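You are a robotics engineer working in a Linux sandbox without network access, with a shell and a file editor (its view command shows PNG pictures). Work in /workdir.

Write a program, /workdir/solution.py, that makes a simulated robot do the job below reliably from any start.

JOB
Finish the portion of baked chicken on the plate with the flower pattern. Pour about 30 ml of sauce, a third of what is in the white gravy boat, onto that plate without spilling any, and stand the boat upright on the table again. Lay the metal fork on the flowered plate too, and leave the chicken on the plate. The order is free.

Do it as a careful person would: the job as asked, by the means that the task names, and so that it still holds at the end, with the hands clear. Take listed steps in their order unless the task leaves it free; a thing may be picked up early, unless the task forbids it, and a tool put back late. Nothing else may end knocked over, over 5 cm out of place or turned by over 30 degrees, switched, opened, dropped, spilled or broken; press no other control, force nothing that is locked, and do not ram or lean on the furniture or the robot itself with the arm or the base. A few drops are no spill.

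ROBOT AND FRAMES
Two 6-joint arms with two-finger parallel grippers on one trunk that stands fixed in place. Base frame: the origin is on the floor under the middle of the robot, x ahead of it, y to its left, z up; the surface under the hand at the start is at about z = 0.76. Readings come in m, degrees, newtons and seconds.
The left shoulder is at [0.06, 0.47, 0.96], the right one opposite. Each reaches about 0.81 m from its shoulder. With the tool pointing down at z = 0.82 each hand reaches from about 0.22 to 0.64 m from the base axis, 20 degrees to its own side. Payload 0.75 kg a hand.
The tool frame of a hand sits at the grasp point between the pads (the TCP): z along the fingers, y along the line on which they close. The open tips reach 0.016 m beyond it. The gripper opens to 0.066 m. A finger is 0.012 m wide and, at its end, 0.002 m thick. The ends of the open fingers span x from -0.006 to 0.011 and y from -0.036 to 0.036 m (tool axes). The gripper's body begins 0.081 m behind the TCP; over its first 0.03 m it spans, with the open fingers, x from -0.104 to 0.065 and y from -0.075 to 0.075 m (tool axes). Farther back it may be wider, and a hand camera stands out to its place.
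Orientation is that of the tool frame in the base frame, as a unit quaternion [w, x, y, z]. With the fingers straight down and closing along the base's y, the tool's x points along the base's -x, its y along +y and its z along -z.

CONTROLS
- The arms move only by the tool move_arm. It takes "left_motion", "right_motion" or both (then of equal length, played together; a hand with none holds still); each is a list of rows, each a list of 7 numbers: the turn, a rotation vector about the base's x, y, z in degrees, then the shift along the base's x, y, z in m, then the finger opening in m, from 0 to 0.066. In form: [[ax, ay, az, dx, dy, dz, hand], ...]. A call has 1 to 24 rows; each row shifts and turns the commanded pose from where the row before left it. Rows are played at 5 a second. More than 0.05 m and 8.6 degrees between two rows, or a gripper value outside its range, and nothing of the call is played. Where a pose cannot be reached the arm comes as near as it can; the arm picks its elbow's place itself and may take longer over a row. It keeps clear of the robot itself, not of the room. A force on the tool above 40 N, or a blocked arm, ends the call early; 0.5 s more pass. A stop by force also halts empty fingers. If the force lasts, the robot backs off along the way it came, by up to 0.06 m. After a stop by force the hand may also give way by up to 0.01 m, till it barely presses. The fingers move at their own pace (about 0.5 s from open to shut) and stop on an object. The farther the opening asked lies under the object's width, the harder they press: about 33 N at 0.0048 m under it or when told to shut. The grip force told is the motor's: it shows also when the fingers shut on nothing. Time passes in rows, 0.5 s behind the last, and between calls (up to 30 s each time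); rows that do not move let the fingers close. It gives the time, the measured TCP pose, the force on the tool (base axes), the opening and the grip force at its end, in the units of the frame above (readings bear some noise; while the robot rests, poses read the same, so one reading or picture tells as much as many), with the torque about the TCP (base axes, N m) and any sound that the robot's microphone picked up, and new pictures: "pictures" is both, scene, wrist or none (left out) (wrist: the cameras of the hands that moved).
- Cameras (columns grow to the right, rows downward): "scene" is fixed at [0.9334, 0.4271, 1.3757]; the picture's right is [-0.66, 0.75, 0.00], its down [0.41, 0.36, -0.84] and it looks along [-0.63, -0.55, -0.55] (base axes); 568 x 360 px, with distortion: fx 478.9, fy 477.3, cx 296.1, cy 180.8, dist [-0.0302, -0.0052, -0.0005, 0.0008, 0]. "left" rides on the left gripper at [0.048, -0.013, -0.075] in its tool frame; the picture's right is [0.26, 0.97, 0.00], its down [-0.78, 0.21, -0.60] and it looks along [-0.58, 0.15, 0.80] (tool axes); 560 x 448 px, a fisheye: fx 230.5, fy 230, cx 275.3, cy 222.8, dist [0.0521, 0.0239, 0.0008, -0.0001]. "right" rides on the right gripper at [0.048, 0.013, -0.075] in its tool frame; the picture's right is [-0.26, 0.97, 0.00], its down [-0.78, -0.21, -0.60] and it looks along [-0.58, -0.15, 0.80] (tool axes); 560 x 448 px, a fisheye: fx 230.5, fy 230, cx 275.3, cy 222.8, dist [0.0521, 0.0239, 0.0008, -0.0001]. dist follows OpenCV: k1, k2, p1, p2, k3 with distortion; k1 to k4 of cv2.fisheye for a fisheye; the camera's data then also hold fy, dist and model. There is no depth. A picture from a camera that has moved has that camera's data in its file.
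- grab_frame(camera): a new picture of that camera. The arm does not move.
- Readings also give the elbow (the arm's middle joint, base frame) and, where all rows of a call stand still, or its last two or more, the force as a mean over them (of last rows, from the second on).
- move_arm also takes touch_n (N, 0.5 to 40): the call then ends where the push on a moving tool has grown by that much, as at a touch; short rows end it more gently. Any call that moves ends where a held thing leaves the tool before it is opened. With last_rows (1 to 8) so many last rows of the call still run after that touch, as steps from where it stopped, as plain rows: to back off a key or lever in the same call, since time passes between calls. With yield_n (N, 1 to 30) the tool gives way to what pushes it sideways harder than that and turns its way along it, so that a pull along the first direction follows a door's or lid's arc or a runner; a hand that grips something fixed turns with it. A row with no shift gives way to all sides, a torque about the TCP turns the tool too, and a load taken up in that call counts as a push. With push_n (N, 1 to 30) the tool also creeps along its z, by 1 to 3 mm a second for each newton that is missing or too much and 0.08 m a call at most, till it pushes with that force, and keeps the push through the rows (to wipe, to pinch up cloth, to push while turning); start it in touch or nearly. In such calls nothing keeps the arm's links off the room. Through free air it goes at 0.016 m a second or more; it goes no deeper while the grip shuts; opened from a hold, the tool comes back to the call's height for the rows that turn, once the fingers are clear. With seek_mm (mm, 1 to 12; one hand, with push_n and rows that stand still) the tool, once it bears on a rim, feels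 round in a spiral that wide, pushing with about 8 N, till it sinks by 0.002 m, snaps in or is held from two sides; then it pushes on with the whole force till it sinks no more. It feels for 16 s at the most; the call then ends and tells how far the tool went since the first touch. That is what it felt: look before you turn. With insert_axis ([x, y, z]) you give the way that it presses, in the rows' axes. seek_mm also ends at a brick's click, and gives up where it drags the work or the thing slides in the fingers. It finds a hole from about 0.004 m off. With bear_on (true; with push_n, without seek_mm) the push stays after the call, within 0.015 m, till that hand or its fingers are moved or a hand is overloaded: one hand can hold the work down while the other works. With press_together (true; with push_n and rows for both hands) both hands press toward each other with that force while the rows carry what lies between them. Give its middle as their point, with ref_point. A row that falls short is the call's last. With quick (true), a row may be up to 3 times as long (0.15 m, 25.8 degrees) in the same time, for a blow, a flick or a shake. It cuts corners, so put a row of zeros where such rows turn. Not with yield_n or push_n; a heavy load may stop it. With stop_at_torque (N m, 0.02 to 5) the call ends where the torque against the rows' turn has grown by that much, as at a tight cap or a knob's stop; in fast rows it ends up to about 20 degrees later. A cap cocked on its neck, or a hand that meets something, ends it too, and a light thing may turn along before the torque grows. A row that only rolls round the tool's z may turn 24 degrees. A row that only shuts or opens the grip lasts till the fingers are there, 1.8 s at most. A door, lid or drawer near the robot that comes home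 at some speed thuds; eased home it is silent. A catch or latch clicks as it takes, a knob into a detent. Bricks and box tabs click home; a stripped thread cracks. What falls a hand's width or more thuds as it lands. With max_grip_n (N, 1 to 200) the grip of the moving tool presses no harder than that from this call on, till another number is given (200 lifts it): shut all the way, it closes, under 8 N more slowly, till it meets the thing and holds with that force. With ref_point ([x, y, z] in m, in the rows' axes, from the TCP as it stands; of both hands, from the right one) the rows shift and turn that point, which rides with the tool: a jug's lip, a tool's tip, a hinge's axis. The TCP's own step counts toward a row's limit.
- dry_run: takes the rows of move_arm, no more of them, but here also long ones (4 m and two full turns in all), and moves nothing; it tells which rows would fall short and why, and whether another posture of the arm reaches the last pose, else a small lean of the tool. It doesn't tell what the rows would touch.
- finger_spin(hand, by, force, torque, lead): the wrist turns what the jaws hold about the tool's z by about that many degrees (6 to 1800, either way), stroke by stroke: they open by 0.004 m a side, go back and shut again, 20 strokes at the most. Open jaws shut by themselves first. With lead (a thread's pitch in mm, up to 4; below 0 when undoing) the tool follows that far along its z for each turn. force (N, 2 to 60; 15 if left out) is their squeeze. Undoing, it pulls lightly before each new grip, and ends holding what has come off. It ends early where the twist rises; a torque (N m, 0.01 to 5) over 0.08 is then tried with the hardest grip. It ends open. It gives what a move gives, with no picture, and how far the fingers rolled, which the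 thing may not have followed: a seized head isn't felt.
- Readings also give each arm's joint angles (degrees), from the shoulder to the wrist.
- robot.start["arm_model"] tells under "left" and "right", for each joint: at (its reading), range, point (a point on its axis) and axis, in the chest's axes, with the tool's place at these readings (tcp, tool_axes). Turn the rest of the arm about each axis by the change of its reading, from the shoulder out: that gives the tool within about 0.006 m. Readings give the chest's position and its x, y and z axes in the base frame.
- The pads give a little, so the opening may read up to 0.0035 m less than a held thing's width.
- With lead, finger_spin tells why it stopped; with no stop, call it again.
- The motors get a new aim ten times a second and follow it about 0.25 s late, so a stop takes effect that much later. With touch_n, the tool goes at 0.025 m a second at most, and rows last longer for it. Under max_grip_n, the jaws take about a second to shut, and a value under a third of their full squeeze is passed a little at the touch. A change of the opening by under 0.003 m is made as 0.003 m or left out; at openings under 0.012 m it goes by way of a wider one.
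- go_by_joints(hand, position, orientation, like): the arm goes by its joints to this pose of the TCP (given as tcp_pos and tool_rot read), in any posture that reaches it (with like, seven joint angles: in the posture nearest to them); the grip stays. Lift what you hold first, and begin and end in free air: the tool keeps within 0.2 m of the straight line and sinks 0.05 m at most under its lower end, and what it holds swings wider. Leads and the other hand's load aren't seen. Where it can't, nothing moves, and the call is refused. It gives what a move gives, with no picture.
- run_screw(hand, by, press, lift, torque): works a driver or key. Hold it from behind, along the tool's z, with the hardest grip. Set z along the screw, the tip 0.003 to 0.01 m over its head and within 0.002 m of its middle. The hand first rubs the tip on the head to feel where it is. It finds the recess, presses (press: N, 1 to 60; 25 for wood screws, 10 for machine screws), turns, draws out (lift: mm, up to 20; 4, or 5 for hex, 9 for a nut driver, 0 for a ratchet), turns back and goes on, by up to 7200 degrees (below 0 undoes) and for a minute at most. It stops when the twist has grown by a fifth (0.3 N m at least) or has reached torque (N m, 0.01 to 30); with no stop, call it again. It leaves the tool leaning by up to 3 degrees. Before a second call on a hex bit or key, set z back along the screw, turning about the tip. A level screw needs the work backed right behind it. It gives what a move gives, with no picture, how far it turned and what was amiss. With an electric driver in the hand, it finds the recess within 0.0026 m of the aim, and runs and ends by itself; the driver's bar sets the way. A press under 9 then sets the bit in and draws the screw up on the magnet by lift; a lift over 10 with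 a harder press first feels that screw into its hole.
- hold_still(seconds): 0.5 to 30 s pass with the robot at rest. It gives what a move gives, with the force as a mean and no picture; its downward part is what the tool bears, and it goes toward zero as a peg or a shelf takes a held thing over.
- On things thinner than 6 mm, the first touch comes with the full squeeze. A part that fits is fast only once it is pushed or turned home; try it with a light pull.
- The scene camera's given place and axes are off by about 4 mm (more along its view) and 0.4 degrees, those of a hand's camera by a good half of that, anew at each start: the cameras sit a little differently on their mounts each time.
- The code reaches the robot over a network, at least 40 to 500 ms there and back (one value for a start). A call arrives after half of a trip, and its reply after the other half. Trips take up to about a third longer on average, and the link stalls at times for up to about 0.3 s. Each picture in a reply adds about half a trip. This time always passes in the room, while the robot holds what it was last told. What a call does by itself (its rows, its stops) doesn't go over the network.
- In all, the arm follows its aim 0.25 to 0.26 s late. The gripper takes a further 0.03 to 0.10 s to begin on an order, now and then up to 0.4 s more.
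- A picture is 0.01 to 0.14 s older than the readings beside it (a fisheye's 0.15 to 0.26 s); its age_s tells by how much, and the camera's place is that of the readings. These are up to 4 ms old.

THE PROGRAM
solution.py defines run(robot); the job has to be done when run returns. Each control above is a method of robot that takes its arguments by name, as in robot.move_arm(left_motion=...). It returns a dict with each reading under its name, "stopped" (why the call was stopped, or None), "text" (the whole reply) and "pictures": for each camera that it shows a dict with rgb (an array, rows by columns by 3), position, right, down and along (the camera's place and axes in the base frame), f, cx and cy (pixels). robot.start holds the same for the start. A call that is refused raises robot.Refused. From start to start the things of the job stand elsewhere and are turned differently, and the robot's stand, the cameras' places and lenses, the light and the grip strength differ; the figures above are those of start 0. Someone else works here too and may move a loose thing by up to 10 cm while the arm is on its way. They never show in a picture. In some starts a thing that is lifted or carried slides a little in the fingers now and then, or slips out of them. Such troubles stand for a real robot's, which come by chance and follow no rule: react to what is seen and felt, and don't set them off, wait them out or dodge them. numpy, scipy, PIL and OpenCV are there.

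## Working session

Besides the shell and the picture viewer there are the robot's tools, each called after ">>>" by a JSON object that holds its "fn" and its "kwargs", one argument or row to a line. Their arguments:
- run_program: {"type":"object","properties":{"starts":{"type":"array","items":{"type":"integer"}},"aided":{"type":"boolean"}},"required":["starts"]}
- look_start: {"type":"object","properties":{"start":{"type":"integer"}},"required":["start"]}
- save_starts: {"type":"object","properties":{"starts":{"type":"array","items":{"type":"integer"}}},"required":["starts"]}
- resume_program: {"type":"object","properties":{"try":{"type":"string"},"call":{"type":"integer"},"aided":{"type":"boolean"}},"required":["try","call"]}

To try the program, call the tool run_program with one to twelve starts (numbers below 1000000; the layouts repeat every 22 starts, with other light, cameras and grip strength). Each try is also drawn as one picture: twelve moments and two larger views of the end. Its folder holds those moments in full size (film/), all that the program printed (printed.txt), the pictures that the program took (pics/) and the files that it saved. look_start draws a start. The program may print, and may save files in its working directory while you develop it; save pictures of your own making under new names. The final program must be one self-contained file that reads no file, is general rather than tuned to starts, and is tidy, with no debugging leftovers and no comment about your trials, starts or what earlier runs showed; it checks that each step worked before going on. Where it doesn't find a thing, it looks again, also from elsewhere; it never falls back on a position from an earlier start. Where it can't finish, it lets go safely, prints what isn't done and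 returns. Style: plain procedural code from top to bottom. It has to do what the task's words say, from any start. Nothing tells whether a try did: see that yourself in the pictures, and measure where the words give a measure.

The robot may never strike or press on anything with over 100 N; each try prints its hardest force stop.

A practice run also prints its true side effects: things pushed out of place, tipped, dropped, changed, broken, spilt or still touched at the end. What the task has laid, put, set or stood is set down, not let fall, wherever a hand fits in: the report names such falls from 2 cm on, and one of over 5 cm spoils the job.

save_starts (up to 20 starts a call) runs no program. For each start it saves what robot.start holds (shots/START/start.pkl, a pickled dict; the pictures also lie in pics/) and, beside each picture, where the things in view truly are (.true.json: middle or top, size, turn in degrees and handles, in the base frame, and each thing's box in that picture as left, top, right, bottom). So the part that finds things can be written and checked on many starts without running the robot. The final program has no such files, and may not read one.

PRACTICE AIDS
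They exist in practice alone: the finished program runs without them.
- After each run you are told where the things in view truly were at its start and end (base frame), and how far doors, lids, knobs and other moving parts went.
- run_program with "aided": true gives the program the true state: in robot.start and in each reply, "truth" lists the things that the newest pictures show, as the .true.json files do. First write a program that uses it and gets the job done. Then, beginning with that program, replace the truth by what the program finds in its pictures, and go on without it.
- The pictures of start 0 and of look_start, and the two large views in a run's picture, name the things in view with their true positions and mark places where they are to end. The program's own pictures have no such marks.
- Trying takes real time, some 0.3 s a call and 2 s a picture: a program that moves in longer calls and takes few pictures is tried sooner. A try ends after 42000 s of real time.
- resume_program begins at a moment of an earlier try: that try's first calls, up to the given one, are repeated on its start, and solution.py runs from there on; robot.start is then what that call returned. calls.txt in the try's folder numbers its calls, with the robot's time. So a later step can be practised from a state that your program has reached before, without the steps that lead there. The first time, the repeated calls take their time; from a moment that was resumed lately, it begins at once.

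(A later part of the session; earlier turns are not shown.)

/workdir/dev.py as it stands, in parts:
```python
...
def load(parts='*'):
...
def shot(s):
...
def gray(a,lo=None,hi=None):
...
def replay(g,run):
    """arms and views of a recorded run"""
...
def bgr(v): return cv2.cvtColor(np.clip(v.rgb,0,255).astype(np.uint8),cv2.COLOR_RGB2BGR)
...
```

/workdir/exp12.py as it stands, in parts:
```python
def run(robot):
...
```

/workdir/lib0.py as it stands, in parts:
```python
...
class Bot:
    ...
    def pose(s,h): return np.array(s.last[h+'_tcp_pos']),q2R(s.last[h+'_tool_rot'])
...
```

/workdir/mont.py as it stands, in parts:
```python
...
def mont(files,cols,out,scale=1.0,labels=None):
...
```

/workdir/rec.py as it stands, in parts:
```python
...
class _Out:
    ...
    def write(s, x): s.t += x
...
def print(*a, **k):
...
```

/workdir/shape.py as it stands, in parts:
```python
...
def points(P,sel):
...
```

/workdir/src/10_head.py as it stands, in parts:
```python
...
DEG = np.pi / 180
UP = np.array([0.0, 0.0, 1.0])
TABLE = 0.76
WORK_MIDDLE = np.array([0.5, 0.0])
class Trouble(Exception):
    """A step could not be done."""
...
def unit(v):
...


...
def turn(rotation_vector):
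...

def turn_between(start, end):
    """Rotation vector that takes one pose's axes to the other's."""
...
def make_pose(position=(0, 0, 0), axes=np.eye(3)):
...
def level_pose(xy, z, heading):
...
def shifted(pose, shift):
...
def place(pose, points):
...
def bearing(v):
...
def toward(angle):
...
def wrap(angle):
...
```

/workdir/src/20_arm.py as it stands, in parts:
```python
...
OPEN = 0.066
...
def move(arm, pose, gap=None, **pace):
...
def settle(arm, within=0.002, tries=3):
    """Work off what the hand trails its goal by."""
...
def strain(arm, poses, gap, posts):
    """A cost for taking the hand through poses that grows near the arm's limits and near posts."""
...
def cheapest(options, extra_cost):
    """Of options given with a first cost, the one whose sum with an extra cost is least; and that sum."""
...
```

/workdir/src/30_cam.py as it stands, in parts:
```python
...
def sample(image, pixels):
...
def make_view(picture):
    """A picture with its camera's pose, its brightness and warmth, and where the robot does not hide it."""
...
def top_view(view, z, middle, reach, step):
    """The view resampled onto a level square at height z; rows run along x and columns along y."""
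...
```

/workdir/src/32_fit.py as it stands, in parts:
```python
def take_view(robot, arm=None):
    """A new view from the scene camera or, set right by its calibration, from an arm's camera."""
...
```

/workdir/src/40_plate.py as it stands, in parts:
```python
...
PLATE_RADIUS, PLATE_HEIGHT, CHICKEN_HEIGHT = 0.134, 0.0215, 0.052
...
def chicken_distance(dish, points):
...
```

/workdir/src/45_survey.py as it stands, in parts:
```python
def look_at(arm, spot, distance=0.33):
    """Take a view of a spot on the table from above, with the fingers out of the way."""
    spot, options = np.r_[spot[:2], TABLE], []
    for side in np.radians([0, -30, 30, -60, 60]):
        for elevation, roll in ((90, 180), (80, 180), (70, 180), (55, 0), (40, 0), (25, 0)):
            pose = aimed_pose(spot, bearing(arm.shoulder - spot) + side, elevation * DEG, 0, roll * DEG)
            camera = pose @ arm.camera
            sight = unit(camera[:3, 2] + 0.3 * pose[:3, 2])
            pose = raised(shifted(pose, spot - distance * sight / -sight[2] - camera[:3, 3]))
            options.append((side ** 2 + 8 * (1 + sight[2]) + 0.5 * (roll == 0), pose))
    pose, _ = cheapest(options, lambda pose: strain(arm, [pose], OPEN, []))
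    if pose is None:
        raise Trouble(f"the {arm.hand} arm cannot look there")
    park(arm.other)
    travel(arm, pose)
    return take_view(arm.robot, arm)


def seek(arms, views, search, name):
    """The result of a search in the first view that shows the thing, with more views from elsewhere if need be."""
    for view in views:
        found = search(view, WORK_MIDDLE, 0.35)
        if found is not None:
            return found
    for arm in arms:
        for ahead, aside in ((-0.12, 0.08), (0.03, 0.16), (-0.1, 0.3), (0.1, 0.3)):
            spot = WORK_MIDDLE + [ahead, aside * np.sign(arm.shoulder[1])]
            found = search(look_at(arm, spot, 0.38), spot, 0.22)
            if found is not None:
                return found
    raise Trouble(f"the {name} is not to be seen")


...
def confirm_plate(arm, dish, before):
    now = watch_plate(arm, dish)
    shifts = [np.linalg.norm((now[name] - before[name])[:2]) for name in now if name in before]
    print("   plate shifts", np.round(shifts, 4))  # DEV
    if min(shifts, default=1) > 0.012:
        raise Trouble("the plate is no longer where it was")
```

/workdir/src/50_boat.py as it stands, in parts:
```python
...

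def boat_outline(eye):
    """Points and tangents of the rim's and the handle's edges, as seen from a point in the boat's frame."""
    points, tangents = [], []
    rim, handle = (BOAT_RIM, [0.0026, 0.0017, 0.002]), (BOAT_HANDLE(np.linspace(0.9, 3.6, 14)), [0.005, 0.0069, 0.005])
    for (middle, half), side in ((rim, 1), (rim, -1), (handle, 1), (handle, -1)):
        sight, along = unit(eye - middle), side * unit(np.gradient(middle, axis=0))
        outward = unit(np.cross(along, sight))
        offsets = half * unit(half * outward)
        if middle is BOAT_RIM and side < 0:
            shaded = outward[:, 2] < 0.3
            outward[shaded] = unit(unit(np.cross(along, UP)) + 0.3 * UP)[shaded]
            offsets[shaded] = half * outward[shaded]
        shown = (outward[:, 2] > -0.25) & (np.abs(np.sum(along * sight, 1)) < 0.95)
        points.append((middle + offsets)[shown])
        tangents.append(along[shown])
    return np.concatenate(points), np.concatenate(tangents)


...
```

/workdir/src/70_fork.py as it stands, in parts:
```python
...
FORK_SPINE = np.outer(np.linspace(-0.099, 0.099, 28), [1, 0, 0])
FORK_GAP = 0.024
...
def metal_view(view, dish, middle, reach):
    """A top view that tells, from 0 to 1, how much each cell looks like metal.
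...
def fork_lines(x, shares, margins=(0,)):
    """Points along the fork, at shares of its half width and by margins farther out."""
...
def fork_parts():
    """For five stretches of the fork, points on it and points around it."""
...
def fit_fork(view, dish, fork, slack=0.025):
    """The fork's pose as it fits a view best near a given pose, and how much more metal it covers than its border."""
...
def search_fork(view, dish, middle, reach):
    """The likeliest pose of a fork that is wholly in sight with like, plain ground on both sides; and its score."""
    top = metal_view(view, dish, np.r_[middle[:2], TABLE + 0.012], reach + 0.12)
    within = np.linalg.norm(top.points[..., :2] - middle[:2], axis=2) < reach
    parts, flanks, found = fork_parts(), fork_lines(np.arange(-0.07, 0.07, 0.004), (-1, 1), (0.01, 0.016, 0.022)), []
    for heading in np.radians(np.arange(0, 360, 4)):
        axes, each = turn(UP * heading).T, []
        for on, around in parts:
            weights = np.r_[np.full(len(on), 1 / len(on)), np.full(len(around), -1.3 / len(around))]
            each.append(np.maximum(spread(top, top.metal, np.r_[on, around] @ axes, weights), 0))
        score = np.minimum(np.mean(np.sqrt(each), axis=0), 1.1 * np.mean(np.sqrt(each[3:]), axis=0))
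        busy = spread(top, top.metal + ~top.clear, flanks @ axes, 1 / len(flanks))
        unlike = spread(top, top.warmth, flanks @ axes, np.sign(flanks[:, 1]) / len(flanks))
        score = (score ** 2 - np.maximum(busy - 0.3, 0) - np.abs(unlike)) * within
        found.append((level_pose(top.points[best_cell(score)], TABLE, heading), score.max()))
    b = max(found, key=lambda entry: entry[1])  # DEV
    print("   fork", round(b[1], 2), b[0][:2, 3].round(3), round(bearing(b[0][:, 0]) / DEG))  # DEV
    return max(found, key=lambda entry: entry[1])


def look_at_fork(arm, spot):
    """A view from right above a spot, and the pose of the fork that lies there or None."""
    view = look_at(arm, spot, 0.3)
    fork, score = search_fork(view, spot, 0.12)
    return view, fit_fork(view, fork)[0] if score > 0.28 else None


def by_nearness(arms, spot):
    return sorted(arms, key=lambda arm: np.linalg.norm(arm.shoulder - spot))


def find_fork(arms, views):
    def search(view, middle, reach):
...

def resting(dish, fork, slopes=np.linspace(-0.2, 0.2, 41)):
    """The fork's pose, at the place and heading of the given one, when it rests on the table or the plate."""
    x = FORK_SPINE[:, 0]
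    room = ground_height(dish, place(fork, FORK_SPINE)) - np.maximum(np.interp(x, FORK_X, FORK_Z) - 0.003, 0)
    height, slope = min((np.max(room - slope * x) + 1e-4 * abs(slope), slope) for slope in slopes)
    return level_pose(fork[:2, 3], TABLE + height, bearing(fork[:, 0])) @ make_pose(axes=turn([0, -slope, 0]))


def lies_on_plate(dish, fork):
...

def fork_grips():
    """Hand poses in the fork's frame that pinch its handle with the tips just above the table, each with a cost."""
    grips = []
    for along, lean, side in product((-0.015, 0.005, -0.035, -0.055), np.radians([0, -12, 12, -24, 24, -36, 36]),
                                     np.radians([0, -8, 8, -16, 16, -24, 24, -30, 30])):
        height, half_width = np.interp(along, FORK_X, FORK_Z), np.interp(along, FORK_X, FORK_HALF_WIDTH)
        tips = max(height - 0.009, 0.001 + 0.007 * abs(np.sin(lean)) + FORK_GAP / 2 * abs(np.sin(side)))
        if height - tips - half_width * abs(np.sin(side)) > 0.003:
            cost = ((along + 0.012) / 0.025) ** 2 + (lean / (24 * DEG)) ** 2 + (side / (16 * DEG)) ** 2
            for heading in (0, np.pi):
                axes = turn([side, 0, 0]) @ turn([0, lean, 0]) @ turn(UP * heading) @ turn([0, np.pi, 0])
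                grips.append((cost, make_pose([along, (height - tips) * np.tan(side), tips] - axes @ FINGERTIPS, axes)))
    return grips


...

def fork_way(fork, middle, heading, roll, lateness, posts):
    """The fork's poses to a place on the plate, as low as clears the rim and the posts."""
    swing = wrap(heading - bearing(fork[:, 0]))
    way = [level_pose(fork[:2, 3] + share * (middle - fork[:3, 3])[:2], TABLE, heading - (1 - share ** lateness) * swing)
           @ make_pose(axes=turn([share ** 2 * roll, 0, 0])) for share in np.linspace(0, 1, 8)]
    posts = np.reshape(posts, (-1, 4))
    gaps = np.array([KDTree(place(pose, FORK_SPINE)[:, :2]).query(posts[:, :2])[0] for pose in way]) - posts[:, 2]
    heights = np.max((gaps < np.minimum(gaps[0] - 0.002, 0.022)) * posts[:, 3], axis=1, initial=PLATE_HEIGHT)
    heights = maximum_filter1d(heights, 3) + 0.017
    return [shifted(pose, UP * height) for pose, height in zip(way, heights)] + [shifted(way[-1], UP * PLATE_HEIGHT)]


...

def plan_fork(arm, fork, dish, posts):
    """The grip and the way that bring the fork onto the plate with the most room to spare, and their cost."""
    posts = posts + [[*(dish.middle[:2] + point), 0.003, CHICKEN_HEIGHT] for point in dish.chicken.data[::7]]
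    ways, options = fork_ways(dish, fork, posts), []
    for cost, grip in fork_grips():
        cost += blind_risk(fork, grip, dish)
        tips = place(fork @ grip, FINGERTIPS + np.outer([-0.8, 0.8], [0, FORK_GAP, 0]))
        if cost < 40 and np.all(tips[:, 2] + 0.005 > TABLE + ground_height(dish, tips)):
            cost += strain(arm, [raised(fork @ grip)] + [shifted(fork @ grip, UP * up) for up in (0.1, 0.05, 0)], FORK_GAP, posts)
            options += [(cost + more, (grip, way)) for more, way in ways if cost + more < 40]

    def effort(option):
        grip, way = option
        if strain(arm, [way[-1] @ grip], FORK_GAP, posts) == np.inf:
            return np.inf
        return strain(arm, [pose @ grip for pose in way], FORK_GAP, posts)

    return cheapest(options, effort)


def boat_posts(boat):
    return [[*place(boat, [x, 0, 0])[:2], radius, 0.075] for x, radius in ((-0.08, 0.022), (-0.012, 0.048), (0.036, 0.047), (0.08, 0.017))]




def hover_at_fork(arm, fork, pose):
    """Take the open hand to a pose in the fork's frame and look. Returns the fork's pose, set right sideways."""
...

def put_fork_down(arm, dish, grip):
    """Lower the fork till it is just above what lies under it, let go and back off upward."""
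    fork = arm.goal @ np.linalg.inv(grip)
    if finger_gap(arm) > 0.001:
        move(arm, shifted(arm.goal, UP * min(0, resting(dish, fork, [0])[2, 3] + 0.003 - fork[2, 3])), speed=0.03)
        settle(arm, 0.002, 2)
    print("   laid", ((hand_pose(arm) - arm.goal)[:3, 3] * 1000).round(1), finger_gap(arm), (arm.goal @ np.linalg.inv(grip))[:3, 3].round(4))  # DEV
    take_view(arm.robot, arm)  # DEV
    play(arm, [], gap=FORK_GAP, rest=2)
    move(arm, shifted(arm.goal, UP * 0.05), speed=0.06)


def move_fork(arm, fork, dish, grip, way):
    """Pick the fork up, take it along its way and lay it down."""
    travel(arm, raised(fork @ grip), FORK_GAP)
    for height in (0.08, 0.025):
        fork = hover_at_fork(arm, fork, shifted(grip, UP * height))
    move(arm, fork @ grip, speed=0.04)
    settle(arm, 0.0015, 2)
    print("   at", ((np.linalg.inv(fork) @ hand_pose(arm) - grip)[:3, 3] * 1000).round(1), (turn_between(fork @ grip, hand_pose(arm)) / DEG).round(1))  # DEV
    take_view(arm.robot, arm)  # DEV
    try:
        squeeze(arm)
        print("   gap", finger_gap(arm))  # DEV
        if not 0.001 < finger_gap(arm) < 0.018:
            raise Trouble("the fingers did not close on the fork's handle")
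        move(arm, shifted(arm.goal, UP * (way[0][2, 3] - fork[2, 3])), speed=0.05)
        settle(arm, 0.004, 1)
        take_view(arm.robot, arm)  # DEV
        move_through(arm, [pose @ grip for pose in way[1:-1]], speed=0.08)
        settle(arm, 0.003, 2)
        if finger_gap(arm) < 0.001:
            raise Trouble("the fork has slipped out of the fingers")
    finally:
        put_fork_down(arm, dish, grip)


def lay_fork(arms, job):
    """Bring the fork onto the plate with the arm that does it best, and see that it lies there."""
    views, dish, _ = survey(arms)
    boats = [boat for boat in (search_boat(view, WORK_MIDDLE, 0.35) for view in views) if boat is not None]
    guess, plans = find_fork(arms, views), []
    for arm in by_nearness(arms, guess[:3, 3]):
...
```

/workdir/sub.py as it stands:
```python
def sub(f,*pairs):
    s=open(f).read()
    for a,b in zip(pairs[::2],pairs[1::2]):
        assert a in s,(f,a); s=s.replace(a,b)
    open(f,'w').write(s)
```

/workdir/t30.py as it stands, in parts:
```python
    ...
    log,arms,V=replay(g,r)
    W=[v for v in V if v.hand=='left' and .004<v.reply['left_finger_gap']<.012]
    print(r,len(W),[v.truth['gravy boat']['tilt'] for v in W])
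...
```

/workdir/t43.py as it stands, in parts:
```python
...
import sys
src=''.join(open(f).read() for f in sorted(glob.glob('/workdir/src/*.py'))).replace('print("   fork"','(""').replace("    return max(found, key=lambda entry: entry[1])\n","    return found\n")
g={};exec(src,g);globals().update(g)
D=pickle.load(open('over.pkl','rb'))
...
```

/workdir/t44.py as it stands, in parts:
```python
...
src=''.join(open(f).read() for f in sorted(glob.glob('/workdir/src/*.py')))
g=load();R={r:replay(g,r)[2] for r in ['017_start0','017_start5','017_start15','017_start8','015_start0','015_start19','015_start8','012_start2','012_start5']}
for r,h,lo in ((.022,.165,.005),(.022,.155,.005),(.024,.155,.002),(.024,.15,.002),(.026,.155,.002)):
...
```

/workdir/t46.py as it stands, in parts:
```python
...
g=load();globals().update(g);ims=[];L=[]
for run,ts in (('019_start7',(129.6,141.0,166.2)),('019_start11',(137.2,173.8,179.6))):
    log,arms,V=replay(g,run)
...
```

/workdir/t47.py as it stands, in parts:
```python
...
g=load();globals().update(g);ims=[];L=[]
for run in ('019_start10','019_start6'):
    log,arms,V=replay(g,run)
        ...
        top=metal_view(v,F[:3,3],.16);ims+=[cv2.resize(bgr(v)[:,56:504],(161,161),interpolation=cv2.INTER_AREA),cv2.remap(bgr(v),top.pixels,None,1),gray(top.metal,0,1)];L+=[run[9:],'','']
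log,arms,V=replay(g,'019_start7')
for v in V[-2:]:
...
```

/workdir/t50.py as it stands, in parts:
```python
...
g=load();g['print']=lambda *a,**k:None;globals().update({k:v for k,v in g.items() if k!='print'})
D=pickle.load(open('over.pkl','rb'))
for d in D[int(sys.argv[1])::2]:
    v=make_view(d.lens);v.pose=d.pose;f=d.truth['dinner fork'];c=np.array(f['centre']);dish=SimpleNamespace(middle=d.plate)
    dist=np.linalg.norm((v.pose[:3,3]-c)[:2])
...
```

```bash
cd /workdir; cat > t51.py <<'E'
from dev import *
import sys
src=''.join(open(f).read() for f in sorted(glob.glob('/workdir/src/*.py'))).replace('print("   fork"','(""').replace("    return max(found, key=lambda entry: entry[1])\n","    return found\n")
g={};exec(src,g);globals().update(g)
D=pickle.load(open('over.pkl','rb'))
for d in D[int(sys.argv[1])::2]:
    v=make_view(d.lens);v.pose=d.pose;f=d.truth['dinner fork'];c=np.array(f['centre']);dish=SimpleNamespace(middle=d.plate)
    found=search_fork(v,dish,v.pose[:3,3],.18)
    far=[x for x in found if np.linalg.norm((x[0][:3,3]-c)[:2])>.05 or abs(np.sin(bearing(x[0][:,0])-f['yaw']*DEG))>.3]
    G,s=max(far,key=lambda x:x[1])
    if s>.17:
        fits=[fit_fork(v,dish,resting(dish,G@make_pose(axes=turn(UP*h))))[1] for h in (0,np.pi)]
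        print(d.run[:3],d.run[9:],d.hand[0],d.n,round(s,2),round(max(fits),2),'rel plate',(G[:2,3]-d.plate[:2]).round(2),round(bearing(G[:,0])/DEG),'rel fork',(G[:2,3]-c[:2]).round(2),'nadir',(G[:2,3]-v.pose[:2,3]).round(2))
E
(python3 t51.py 0 > a.txt & python3 t51.py 1 > b.txt; wait); cat a.txt b.txt | sort -k5 -r | head -30
```

```text
018 0 l 88 0.4 0.46 rel plate [-0.27 -0.16] 92 rel fork [-0.14 -0.1 ] nadir [ 0.01 -0.03]
018 0 r 79 0.36 0.52 rel plate [-0.27 -0.18] 92 rel fork [-0.14 -0.13] nadir [0.   0.01]
019 10 r 202 0.36 0.42 rel plate [ 0.05 -0.13] -156 rel fork [0.14 0.02] nadir [0.04 0.11]
019 10 r 204 0.35 0.41 rel plate [ 0.01 -0.14] -168 rel fork [0.11 0.01] nadir [0.15 0.05]
018 0 r 62 0.34 0.49 rel plate [-0.27 -0.16] 92 rel fork [-0.14 -0.11] nadir [0.   0.01]
017 15 l 45 0.34 0.44 rel plate [ 0.03 -0.15] 24 rel fork [0.2  0.03] nadir [ 0.16 -0.01]
019 10 r 184 0.33 0.46 rel plate [-0.04 -0.15] -172 rel fork [ 0.06 -0.  ] nadir [0.09 0.05]
019 6 r 180 0.33 0.4 rel plate [-0.06 -0.07] 92 rel fork [ 0.   -0.06] nadir [0.05 0.  ]
018 2 r 50 0.33 0.39 rel plate [-0.23 -0.18] -84 rel fork [-0.   -0.11] nadir [0.02 0.03]
018 15 r 33 0.32 0.43 rel plate [-0.03 -0.29] 144 rel fork [ 0.14 -0.12] nadir [ 0.15 -0.09]
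019 10 r 182 0.32 0.39 rel plate [ 0.02 -0.14] -164 rel fork [0.11 0.01] nadir [0.16 0.08]
018 1 r 50 0.31 0.4 rel plate [-0.15  0.01] -80 rel fork [-0.01  0.09] nadir [0.01 0.13]
019 10 l 222 0.31 0.3 rel plate [ 0.03 -0.09] -160 rel fork [0.11 0.05] nadir [ 0.06 -0.13]
019 7 r 153 0.3 0.53 rel plate [-0.24 -0.16] -100 rel fork [-0.02 -0.05] nadir [ 0.01 -0.  ]
019 7 l 186 0.3 0.3 rel plate [ 0.03 -0.09] -160 rel fork [ 0.08 -0.1 ] nadir [ 0.06 -0.13]
019 10 l 32 0.29 0.38 rel plate [ 0.01 -0.09] -168 rel fork [0.14 0.07] nadir [ 0.04 -0.14]
019 6 r 190 0.29 0.37 rel plate [-0.06 -0.07] 92 rel fork [ 0.   -0.06] nadir [0.05 0.  ]
019 10 r 153 0.29 0.34 rel plate [-0.13 -0.05] 124 rel fork [0.02 0.12] nadir [0.04 0.17]
015 19 l 31 0.28 0.52 rel plate [-0.11 -0.01] 80 rel fork [0.08 0.11] nadir [0.09 0.06]
018 15 l 42 0.28 0.51 rel plate [ 0.04 -0.14] 20 rel fork [0.21 0.04] nadir [ 0.18 -0.  ]
019 7 l 32 0.28 0.37 rel plate [-0.2  -0.01] -116 rel fork [0.03 0.08] nadir [-0.16 -0.08]
018 1 r 32 0.27 0.4 rel plate [-0.2  -0.17] -100 rel fork [-0.01 -0.06] nadir [ 0.   -0.01]
019 6 r 153 0.27 0.32 rel plate [-0.06 -0.13] -32 rel fork [0.14 0.04] nadir [ 0.07 -0.05]
015 8 l 32 0.27 0.3 rel plate [-0.26 -0.14] -88 rel fork [-0.21  0.03] nadir [-0.03 -0.12]
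019 7 r 157 0.26 0.4 rel plate [-0.19 -0.  ] 68 rel fork [0.03 0.1 ] nadir [-0.15  0.05]
019 10 r 151 0.26 0.35 rel plate [-0.02 -0.15] -160 rel fork [0.13 0.02] nadir [0.16 0.06]
015 19 l 41 0.25 0.42 rel plate [-0.17  0.03] -96 rel fork [0.02 0.15] nadir [-0.14 -0.02]
017 8 r 37 0.25 0.31 rel plate [-0.03 -0.14] -28 rel fork [0.02 0.04] nadir [ 0.12 -0.05]
015 0 l 39 0.25 0.28 rel plate [-0.16  0.11] 84 rel fork [0.05 0.23] nadir [-0.14  0.07]
018 1 r 83 0.25 0.28 rel plate [-0.05 -0.  ] 120 rel fork [0.01 0.01] nadir [0.06 0.08]
```

```bash
cd /workdir; cat > t52.py <<'E'
from dev import *
g=load();globals().update(g)
D=pickle.load(open('over.pkl','rb'));I=[]
for run,n in (('018_start0',88),('018_start0',79),('019_start10',202),('018_start2',52)):
    d=[d for d in D if d.run==run and d.n==n][0]
    v=make_view(d.lens);v.pose=d.pose;dish=SimpleNamespace(middle=d.plate)
    top=metal_view(v,dish,np.r_[v.pose[:2,3],TABLE+.012],.25)
    I+=[cv2.remap(bgr(v),top.pixels,None,cv2.INTER_LINEAR),gray(top.metal,0,1)]
mont(I,4,'v/a.png',1.5)
E
python3 t52.py
```

```text
(no output)
```

View /workdir/v/a.png

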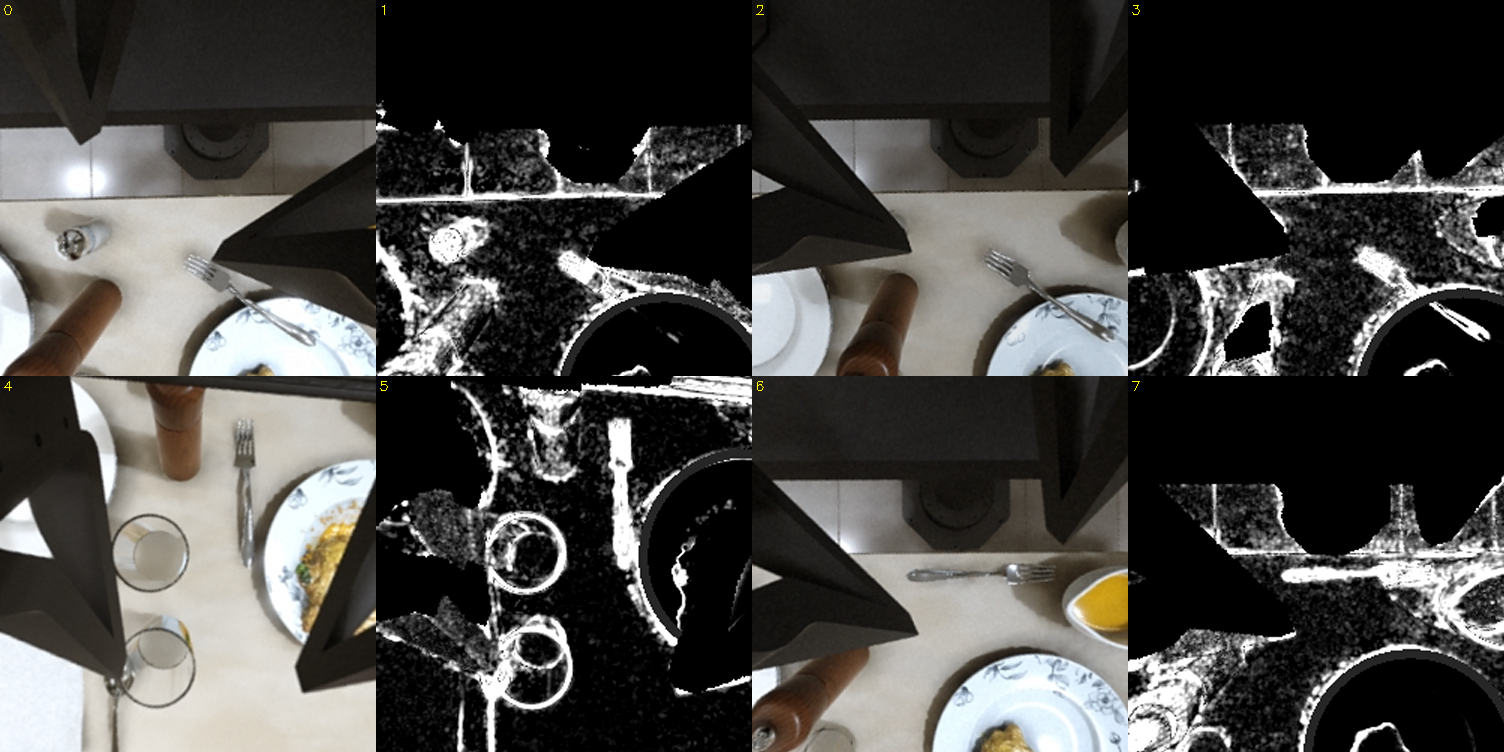

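```bash
cd /workdir; python3 - <<'E'
from sub import sub
sub('src/70_fork.py',
'''    parts, flanks, found = fork_parts(), fork_lines(np.arange(-0.07, 0.07, 0.004), (-1, 1), (0.01, 0.016, 0.022)), []
''','''    head, flanks = np.arange(0.038, 0.09, 0.0025), fork_lines(np.arange(-0.07, 0.07, 0.004), (-1, 1), (0.01, 0.016, 0.022))
    halves = [(fork_lines(head, side * np.array([0.45, 0.65, 0.85])), fork_lines(head, [side], (0.005, 0.009))) for side in (-1, 1)]
    parts, found = fork_parts() + halves, []
''',
'''        score = np.minimum(np.mean(np.sqrt(each), axis=0), 1.1 * np.mean(np.sqrt(each[3:]), axis=0))
''','''        score = np.minimum(np.mean(np.sqrt(each[:5]), axis=0) ** 2, 0.15 + 1.2 * np.min(each[5:], axis=0))
''','score = (score ** 2 - np','score = (score - np')
E
cat > t51.py <<'E'
from dev import *
import sys
src=''.join(open(f).read() for f in sorted(glob.glob('/workdir/src/*.py'))).replace('print("   fork"','(""').replace("    return max(found, key=lambda entry: entry[1])\n","    return found\n")
g={};exec(src,g);globals().update(g)
D=pickle.load(open('over.pkl','rb'))
for d in D[int(sys.argv[1])::2]:
    v=make_view(d.lens);v.pose=d.pose;f=d.truth['dinner fork'];c=np.array(f['centre']);dish=SimpleNamespace(middle=d.plate)
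    found=search_fork(v,dish,v.pose[:3,3],.2);dist=np.linalg.norm((v.pose[:3,3]-c)[:2])
    isfar=lambda x:np.linalg.norm((x[0][:3,3]-c)[:2])>.05 or abs(np.sin(bearing(x[0][:,0])-f['yaw']*DEG))>.3
    far=[x for x in found if isfar(x)];near=[x for x in found if not isfar(x)]
    G,s=max(far,key=lambda x:x[1]);t=max([x[1] for x in near],default=0)
    print('F',round(s,2),d.run[:3],d.run[9:],d.hand[0],d.n,'true',round(t,2),'rel plate',(G[:2,3]-d.plate[:2]).round(2),round(bearing(G[:,0])/DEG),'rel fork',(G[:2,3]-c[:2]).round(2))
    if dist<.15: print('T',round(t,2),d.run[:3],d.run[9:],d.hand[0],d.n,'ON' if c[2]>.772 else '',round(dist,2),'false',round(s,2))
E
(python3 t51.py 0 > a.txt & python3 t51.py 1 > b.txt; wait); cat a.txt b.txt | grep ^F | sort -k2 -r | head -10;  cat a.txt b.txt | grep ^T | sort -k2 | head -20
```

```text
F 0.4 018 0 l 88 true 0.1 rel plate [-0.27 -0.16] 92 rel fork [-0.14 -0.1 ]
F 0.36 018 0 r 79 true 0.51 rel plate [-0.27 -0.18] 92 rel fork [-0.14 -0.13]
F 0.35 019 10 r 204 true 0.57 rel plate [ 0.01 -0.14] -168 rel fork [0.11 0.01]
F 0.35 019 10 r 202 true 0.49 rel plate [ 0.05 -0.13] -156 rel fork [0.14 0.02]
F 0.34 019 10 r 184 true 0.59 rel plate [-0.04 -0.15] -172 rel fork [ 0.06 -0.  ]
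F 0.34 018 0 r 62 true 0.5 rel plate [-0.27 -0.16] 92 rel fork [-0.14 -0.11]
F 0.33 019 6 r 180 true 0.37 rel plate [-0.06 -0.07] 92 rel fork [ 0.   -0.06]
F 0.33 019 10 r 182 true 0.61 rel plate [ 0.02 -0.14] -164 rel fork [0.12 0.01]
F 0.33 018 2 r 50 true 0.38 rel plate [-0.23 -0.18] -84 rel fork [-0.   -0.11]
F 0.33 017 15 l 45 true 0.48 rel plate [ 0.06 -0.14] 24 rel fork [0.23 0.04]
T 0 018 8 r 39  0.13 false 0.18
T 0.2 018 2 r 54  0.12 false 0.17
T 0.25 019 6 l 185 ON 0.15 false 0.2
T 0.29 019 6 r 153  0.11 false 0.27
T 0.3 017 8 r 37  0.13 false 0.27
T 0.33 019 6 r 190 ON 0.08 false 0.29
T 0.36 019 10 r 186  0.06 false 0.22
T 0.37 019 6 r 180 ON 0.08 false 0.33
T 0.38 018 2 r 50  0.14 false 0.33
T 0.4 018 2 r 52  0.06 false 0.19
T 0.42 018 8 r 35  0.04 false 0.19
T 0.44 018 15 l 42  0.05 false 0.29
T 0.44 018 2 r 77 ON 0.09 false 0.21
T 0.46 019 10 r 155  0.08 false 0.19
T 0.47 019 7 l 186 ON 0.04 false 0.3
T 0.48 017 15 l 45  0.06 false 0.33
T 0.48 017 15 r 38  0.11 false 0.2
T 0.48 019 10 l 160  0.13 false 0.16
T 0.49 019 10 r 202  0.13 false 0.35
T 0.5 019 6 r 149  0.04 false 0.19
```

```bash
cd /workdir; python3 - <<'E'
from sub import sub
sub('src/70_fork.py','- np.abs(unlike))','- 4 * np.maximum(np.abs(unlike) - 0.015, 0))')
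E
(python3 t51.py 0 > a.txt & python3 t51.py 1 > b.txt; wait); cat a.txt b.txt | grep ^F | sort -k2 -r | head -10;  cat a.txt b.txt | grep ^T | sort -k2 | head -20
```

```text
F 0.4 018 0 l 88 true 0.1 rel plate [-0.27 -0.16] 92 rel fork [-0.14 -0.1 ]
F 0.37 018 0 r 79 true 0.51 rel plate [-0.27 -0.18] 92 rel fork [-0.14 -0.13]
F 0.36 019 10 r 202 true 0.51 rel plate [ 0.05 -0.13] -156 rel fork [0.14 0.02]
F 0.35 019 10 r 204 true 0.58 rel plate [ 0.01 -0.14] -168 rel fork [0.11 0.01]
F 0.35 019 10 r 184 true 0.61 rel plate [-0.04 -0.15] -172 rel fork [ 0.06 -0.  ]
F 0.35 018 0 r 62 true 0.5 rel plate [-0.27 -0.16] 92 rel fork [-0.14 -0.11]
F 0.34 017 15 l 45 true 0.45 rel plate [ 0.06 -0.14] 24 rel fork [0.23 0.04]
F 0.33 019 6 r 180 true 0.37 rel plate [-0.06 -0.07] 92 rel fork [ 0.   -0.06]
F 0.33 019 10 r 182 true 0.62 rel plate [ 0.02 -0.14] -164 rel fork [0.12 0.01]
F 0.33 018 2 r 50 true 0.39 rel plate [-0.23 -0.18] -84 rel fork [-0.   -0.11]
T 0 018 8 r 39  0.13 false 0.18
T 0.21 018 2 r 54  0.12 false 0.17
T 0.25 019 6 l 185 ON 0.15 false 0.2
T 0.3 017 8 r 37  0.13 false 0.28
T 0.3 019 6 r 153  0.11 false 0.28
T 0.32 017 15 r 38  0.11 false 0.21
T 0.33 019 6 r 190 ON 0.08 false 0.29
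T 0.37 018 2 r 52  0.06 false 0.2
T 0.37 019 10 r 186  0.06 false 0.22
T 0.37 019 6 r 180 ON 0.08 false 0.33
T 0.39 018 2 r 50  0.14 false 0.33
T 0.42 018 15 l 42  0.05 false 0.3
T 0.42 018 8 r 35  0.04 false 0.19
T 0.44 018 2 r 77 ON 0.09 false 0.22
T 0.44 019 10 r 155  0.08 false 0.19
T 0.45 017 15 l 45  0.06 false 0.34
T 0.47 019 10 l 160  0.13 false 0.17
T 0.47 019 7 l 186 ON 0.04 false 0.3
T 0.51 019 10 r 202  0.13 false 0.36
T 0.51 019 6 r 149  0.04 false 0.2
```

```bash
cd /workdir; python3 - <<'E'
from sub import sub
sub('src/70_fork.py','- 4 * np.maximum(np.abs(unlike) - 0.015, 0))','- np.abs(unlike))')
E
cat > t53.py <<'E'
from dev import *
g=load();globals().update(g)
I=[]
for s in (4,12,0):
    st,T=shot(s);P=np.array(T['flowered plate']['centre'])
    print(s,P,{k:((np.array(t['centre'])-P)[:2].round(3).tolist(),t['yaw']) for k,t in T.items() if k in('gravy boat','dinner fork')})
    for c in ('scene','left'):
        v=make_view(st['pictures'][c]);top=top_view(v,TABLE+.02,P+[-.08,0,0],.33,.0013)
        I.append(cv2.remap(bgr(v),top.pixels,None,cv2.INTER_LINEAR))
mont([I[i] for i in (0,2,4,1,3,5)],3,'v/a.png',1)
for s in range(22):
    st,T=shot(s);P=np.array(T['flowered plate']['centre'])
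    print(s,P[:2],[((np.array(T[k]['centre'])-P)[:2].round(3).tolist(),T[k]['yaw']) for k in('gravy boat','dinner fork')])
E
python3 t53.py
```

```text
4 [0.54  0.05  0.771] {'gravy boat': ([-0.227, 0.113], -89.0), 'dinner fork': ([-0.14, -0.17], -180.0)}
12 [0.54  0.05  0.771] {'gravy boat': ([-0.196, 0.003], -91.0), 'dinner fork': ([-0.143, -0.173], 179.0)}
0 [0.54  0.    0.771] {'gravy boat': ([-0.2, 0.115], 90.0), 'dinner fork': ([-0.212, -0.112], -123.0)}
0 [0.54 0.  ] [([-0.2, 0.115], 90.0), ([-0.212, -0.112], -123.0)]
1 [0.54 0.05] [([-0.2, 0.115], 90.0), ([-0.194, -0.115], -89.0)]
2 [0.54 0.05] [([-0.2, 0.115], 90.0), ([-0.185, -0.104], 92.0)]
3 [0.54 0.1 ] [([-0.2, 0.115], 90.0), ([-0.151, -0.187], 180.0)]
4 [0.54 0.05] [([-0.227, 0.113], -89.0), ([-0.14, -0.17], -180.0)]
5 [0.59 0.05] [([-0.2, 0.115], 90.0), ([-0.182, -0.171], -2.0)]
6 [0.59 0.05] [([-0.2, 0.115], 90.0), ([-0.193, -0.169], 0.0)]
7 [0.54 0.  ] [([-0.2, 0.115], 90.0), ([-0.233, -0.098], -108.0)]
8 [ 0.54 -0.05] [([-0.2, 0.115], 90.0), ([-0.053, -0.171], 179.0)]
9 [0.59 0.05] [([-0.2, 0.115], 90.0), ([-0.166, -0.169], -175.0)]
10 [0.54 0.05] [([-0.2, 0.115], 90.0), ([-0.137, -0.181], -177.0)]
11 [0.54 0.05] [([-0.2, 0.115], 90.0), ([-0.131, -0.181], 177.0)]
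12 [0.54 0.05] [([-0.196, 0.003], -91.0), ([-0.143, -0.173], 179.0)]
13 [0.59 0.05] [([-0.2, 0.115], 90.0), ([-0.217, -0.094], 124.0)]
14 [0.54 0.  ] [([-0.2, 0.115], 90.0), ([-0.142, -0.178], -4.0)]
15 [0.54 0.15] [([-0.2, 0.115], 90.0), ([-0.17, -0.176], -176.0)]
16 [0.54 0.1 ] [([-0.2, 0.115], 90.0), ([-0.099, -0.167], 178.0)]
17 [0.54 0.05] [([-0.2, 0.115], 90.0), ([-0.124, -0.168], 3.0)]
18 [0.59 0.05] [([-0.2, 0.115], 90.0), ([-0.131, -0.176], -176.0)]
19 [0.54 0.  ] [([-0.2, 0.115], 90.0), ([-0.179, -0.105], 91.0)]
20 [0.54 0.  ] [([-0.2, 0.115], 90.0), ([-0.114, -0.182], -4.0)]
21 [0.54 0.05] [([-0.2, 0.115], 90.0), ([-0.184, -0.174], 3.0)]
```

View /workdir/v/a.png

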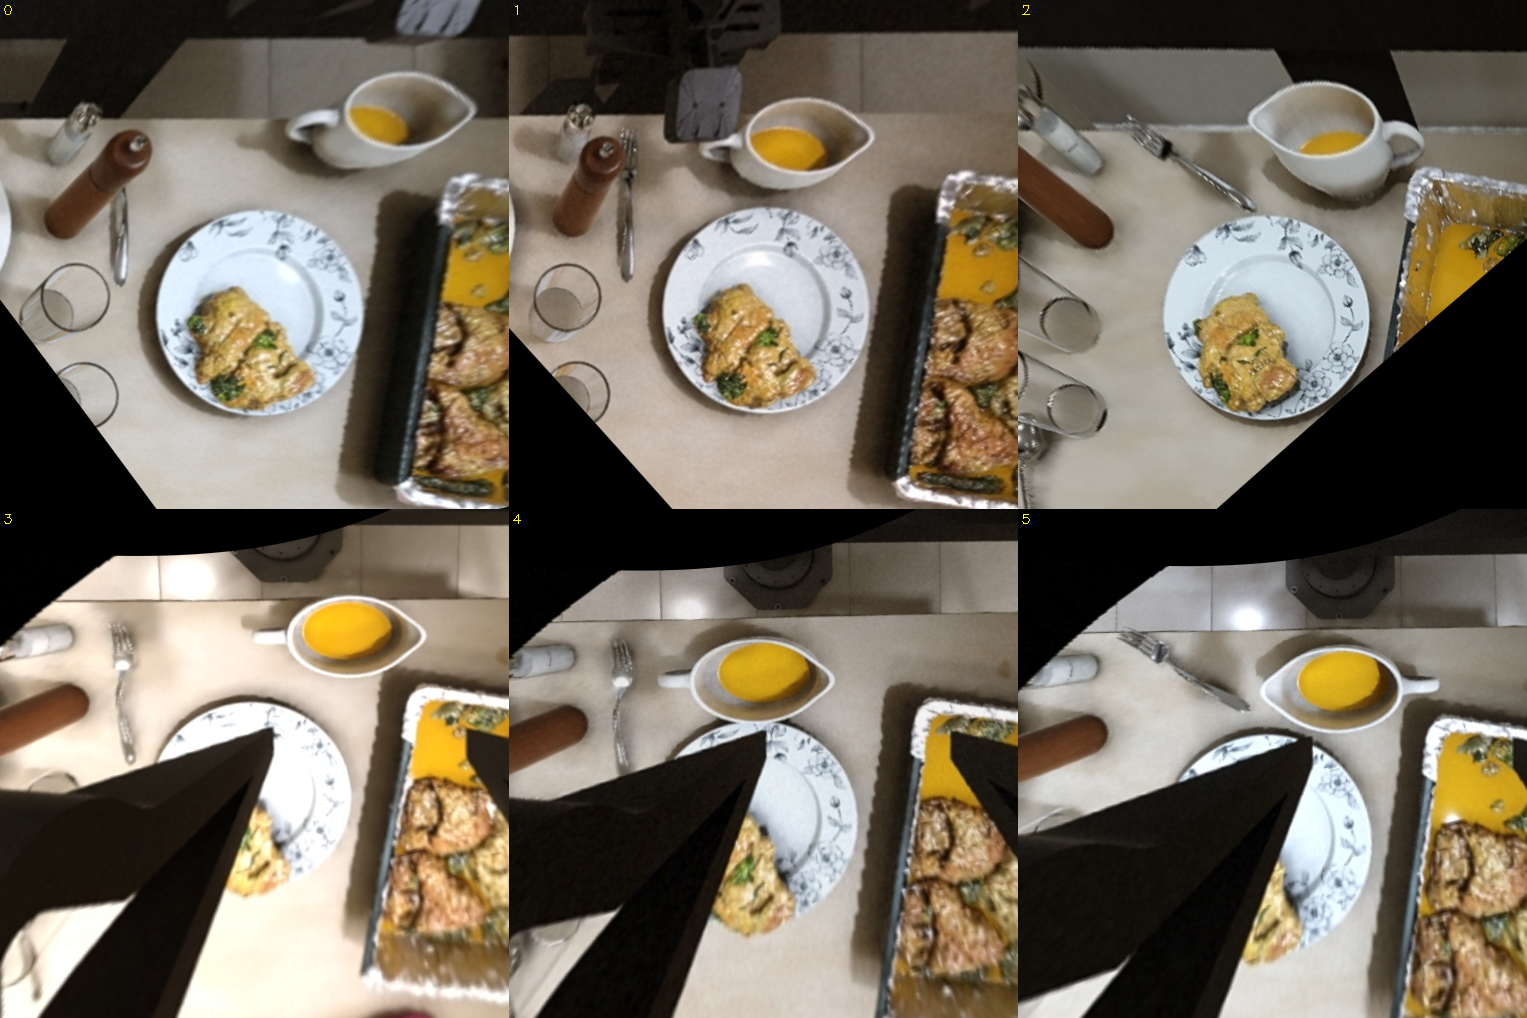

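```bash
cd /workdir; cp -r src src_bak1; python3 - <<'E'
from sub import sub
import re
f='src/70_fork.py'
s=open(f).read()
a=s.index('def look_at_fork');b=s.index('def resting')
s=s[:a]+s[b:]
a=s.index('def fork_grips')
s=s[:a]+'''def look_at_fork(arm, dish, spot):
    """A view from right above a spot, the pose of the likeliest fork near it, and its score."""
    view = look_at(arm, spot, 0.3)
    guess, score = search_fork(view, dish, spot, 0.15)
    fits = [fit_fork(view, dish, resting(dish, guess @ make_pose(axes=turn(UP * swing)))) for swing in (0, np.pi)]
    return view, resting(dish, max(fits, key=lambda fit: fit[1])[0]), score


def find_fork(arms, views, dish):
    """Look down on likely spots, then on others around the plate, till one clearly shows the fork."""
    guesses = sorted((search_fork(view, dish, WORK_MIDDLE, 0.28) for view in views), key=lambda guess: -guess[1])
    spots = [guess[:3, 3] for guess, _ in guesses[:2]] + [dish.middle]
    spots += list(dish.middle + 0.2 * toward(np.radians([-140, 180, -100, 140, -50, 90])))
    best, best_score = None, 0.28
    for spot in spots:
        arm = by_nearness(arms, spot)[0]
        if view_pose(arm, spot, 0.3) is not None:
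            _, fork, score = look_at_fork(arm, dish, spot)
            if score > best_score:
                best, best_score = fork, score
            if best_score > (0.33 if best is not None and lies_on_plate(dish, best) else 0.42):
                break
    if best is None:
        raise Trouble("the fork is not to be seen")
    return best


'''+s[a:]
a=s.index('def fork_way(');b=s.index('def plan_fork')
s=s[:a]+'''def fork_way(fork, middle, heading, posts, lateness, bow):
    """The fork's poses to a place on the plate, as low as clears the rim and the posts."""
    swing, run = wrap(heading - bearing(fork[:, 0])), (middle - fork[:3, 3]) * [1, 1, 0]
    way = [level_pose(fork[:3, 3] + share * run + 4 * share * (1 - share) * bow * unit(np.cross(UP, run)), TABLE,
                      heading - (1 - share ** lateness) * swing) for share in np.linspace(0, 1, 8)]
    posts = np.reshape(posts, (-1, 4))
    gaps = np.array([KDTree(place(pose, FORK_SPINE)[:, :2]).query(posts[:, :2])[0] for pose in way]) - posts[:, 2]
    heights = np.max((gaps < np.minimum(gaps[0] - 0.002, 0.022)) * posts[:, 3], axis=1, initial=PLATE_HEIGHT)
    heights = maximum_filter1d(heights, 3) + 0.017
    return [shifted(pose, UP * height) for pose, height in zip(way, heights)] + [shifted(way[-1], UP * PLATE_HEIGHT)]


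def summit(way):
    return max(pose[2, 3] for pose in way) - TABLE


def rolled(way, roll):
    """The way with the fork turning about its own length as it goes."""
    return [pose @ make_pose(axes=turn([min(step / 7, 1) ** 2 * roll, 0, 0])) for step, pose in enumerate(way)]


def fork_ways(dish, fork, posts):
    """Ways that lay the fork on the plate beside the chicken, each with a cost."""
    ways = []
    for side in np.radians(np.arange(0, 360, 12)):
        for radius in (0.02, 0.03, 0.04, 0.05, 0.06, 0.07):
            middle = dish.middle + radius * toward(side)
            if chicken_distance(dish, place(level_pose(middle, TABLE, side + np.pi / 2), FORK_SPINE)).min() > 0.03:
                for heading in (side + np.pi / 2, side - np.pi / 2):
                    way = min((fork_way(fork, middle, heading, posts, lateness, bow)
                               for bow, lateness in product((0, 0.04, -0.04), (2, 1, 0.6))), key=summit)
                    cost = (radius / 0.05) ** 4 + (summit(way) / 0.035) ** 2
                    cost += (wrap(heading - bearing(fork[:, 0])) / (120 * DEG)) ** 2
                    ways += [(cost + (roll / 20) ** 2, rolled(way, roll * DEG)) for roll in (0, -14, 14, -28, 28)]
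                break
    return ways


'''+s[b:]
a=s.index('def boat_posts');b=s.index('def put_fork_down')
s=s[:a]+'''def hover_at_fork(arm, dish, fork, pose):
    """Take the open hand to a pose in the fork's frame and look. Returns the fork's pose, set right sideways."""
    move(arm, fork @ pose, FORK_GAP, speed=0.08)
    settle(arm, 0.003)
    seen, score = fit_fork(take_view(arm.robot, arm), dish, fork, slack=0)
    aside = (np.linalg.inv(fork) @ seen @ pose)[1, 3] - pose[1, 3]
    print("   near fork", round(score, 2), round(aside * 1000), round(turn_between(fork, seen)[2] / DEG))  # DEV
    if score < 0.22 or abs(aside) > 0.009:
        raise Trouble("the fork is no longer where it was")
    return fork @ make_pose([0, aside, 0])


'''+s[b:]
s=s.replace('hover_at_fork(arm, fork, shifted','hover_at_fork(arm, dish, fork, shifted')
a=s.index('def lay_fork')
s=s[:a].rstrip()+'\n\n\n'
open(f,'w').write(s)

sub('src/45_survey.py','''def look_at(arm, spot, distance=0.33):
    """Take a view of a spot on the table from above, with the fingers out of the way."""
''','''def view_pose(arm, spot, distance):
    """The hand's pose for a view of a spot on the table from above, with the fingers out of the way; or None."""
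''','''    pose, _ = cheapest(options, lambda pose: strain(arm, [pose], OPEN, []))
''','''    return cheapest(options, lambda pose: strain(arm, [pose], OPEN, []))[0]


def look_at(arm, spot, distance=0.33):
    pose = view_pose(arm, spot, distance)
''','def seek(','''def by_nearness(arms, spot):
    return sorted(arms, key=lambda arm: np.linalg.norm(arm.shoulder - spot))


def seek(''','''            found = search(look_at(arm, spot, 0.38), spot, 0.22)
''','''            found = None if view_pose(arm, spot, 0.38) is None else search(look_at(arm, spot, 0.38), spot, 0.22)
''','min(shifts, default=1)','min(shifts, default=0)')

sub('src/50_boat.py','def boat_outline','''def boat_posts(boat):
    return [[*place(boat, [x, 0, 0])[:2], radius, 0.075]
            for x, radius in ((-0.08, 0.022), (-0.012, 0.048), (0.036, 0.047), (0.08, 0.017))]


def boat_outline''')
open('src/50_boat.py','a').write('''def find_pan(view, dish, boat):
    """Posts for the pan, from the sauce and food that a view shows outside the plate and the boat."""
    top = top_view(view, TABLE + 0.035, boat[:3, 3], 0.36, 0.006)
    food = top.clear & (sample(view.sauce, top.pixels) > 0.65)
    food &= np.linalg.norm((top.points - dish.middle)[..., :2], axis=2) > PLATE_RADIUS + 0.02
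    food &= np.linalg.norm(place(np.linalg.inv(boat), top.points)[..., :2] / [0.1, 0.07], axis=2) > 1
    food = cv2.morphologyEx(food.astype(np.uint8), cv2.MORPH_OPEN, np.ones((3, 3), np.uint8))
    return [[x, y, 0.018, 0.056] for x, y, _ in top.points[::2, ::2][food[::2, ::2] > 0]]


''')
E
cat > t54.py <<'E'
from dev import *
g=load();globals().update(g)
I=[]
for run in ('015_start0','015_start8','015_start19','019_start3','019_start6','019_start7','019_start10','019_start11'):
    log,arms,V=replay(g,run)
    for v in V:
        if v.hand=='left' and v.tag in('boat','over') and v.reply['left_finger_gap']>.06:
            T=v.truth;b=T['gravy boat'];B=level_pose(b['centre'],TABLE,(b['yaw']+180)*DEG)
            if np.linalg.norm(v.pose[:2,3]-B[:2,3])>.12: continue
            P=np.array(T['flowered plate']['centre']);dish=SimpleNamespace(middle=P)
            posts=np.array(find_pan(v,dish,B));top=top_view(v,TABLE+.056,B[:3,3]+[.05,.05,0],.25,.00135)
            im=cv2.remap(bgr(v),top.pixels,None,cv2.INTER_LINEAR)
            for p in posts: cv2.circle(im,tuple(int(x) for x in ((p[:2]-top.points[0,0,:2])/top.step)[::-1]),int(.018/top.step),(255,0,0),1)
            I.append(im);break
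mont(I,4,'v/a.png',1)
E
python3 t54.py
```

```text
(no output)
```

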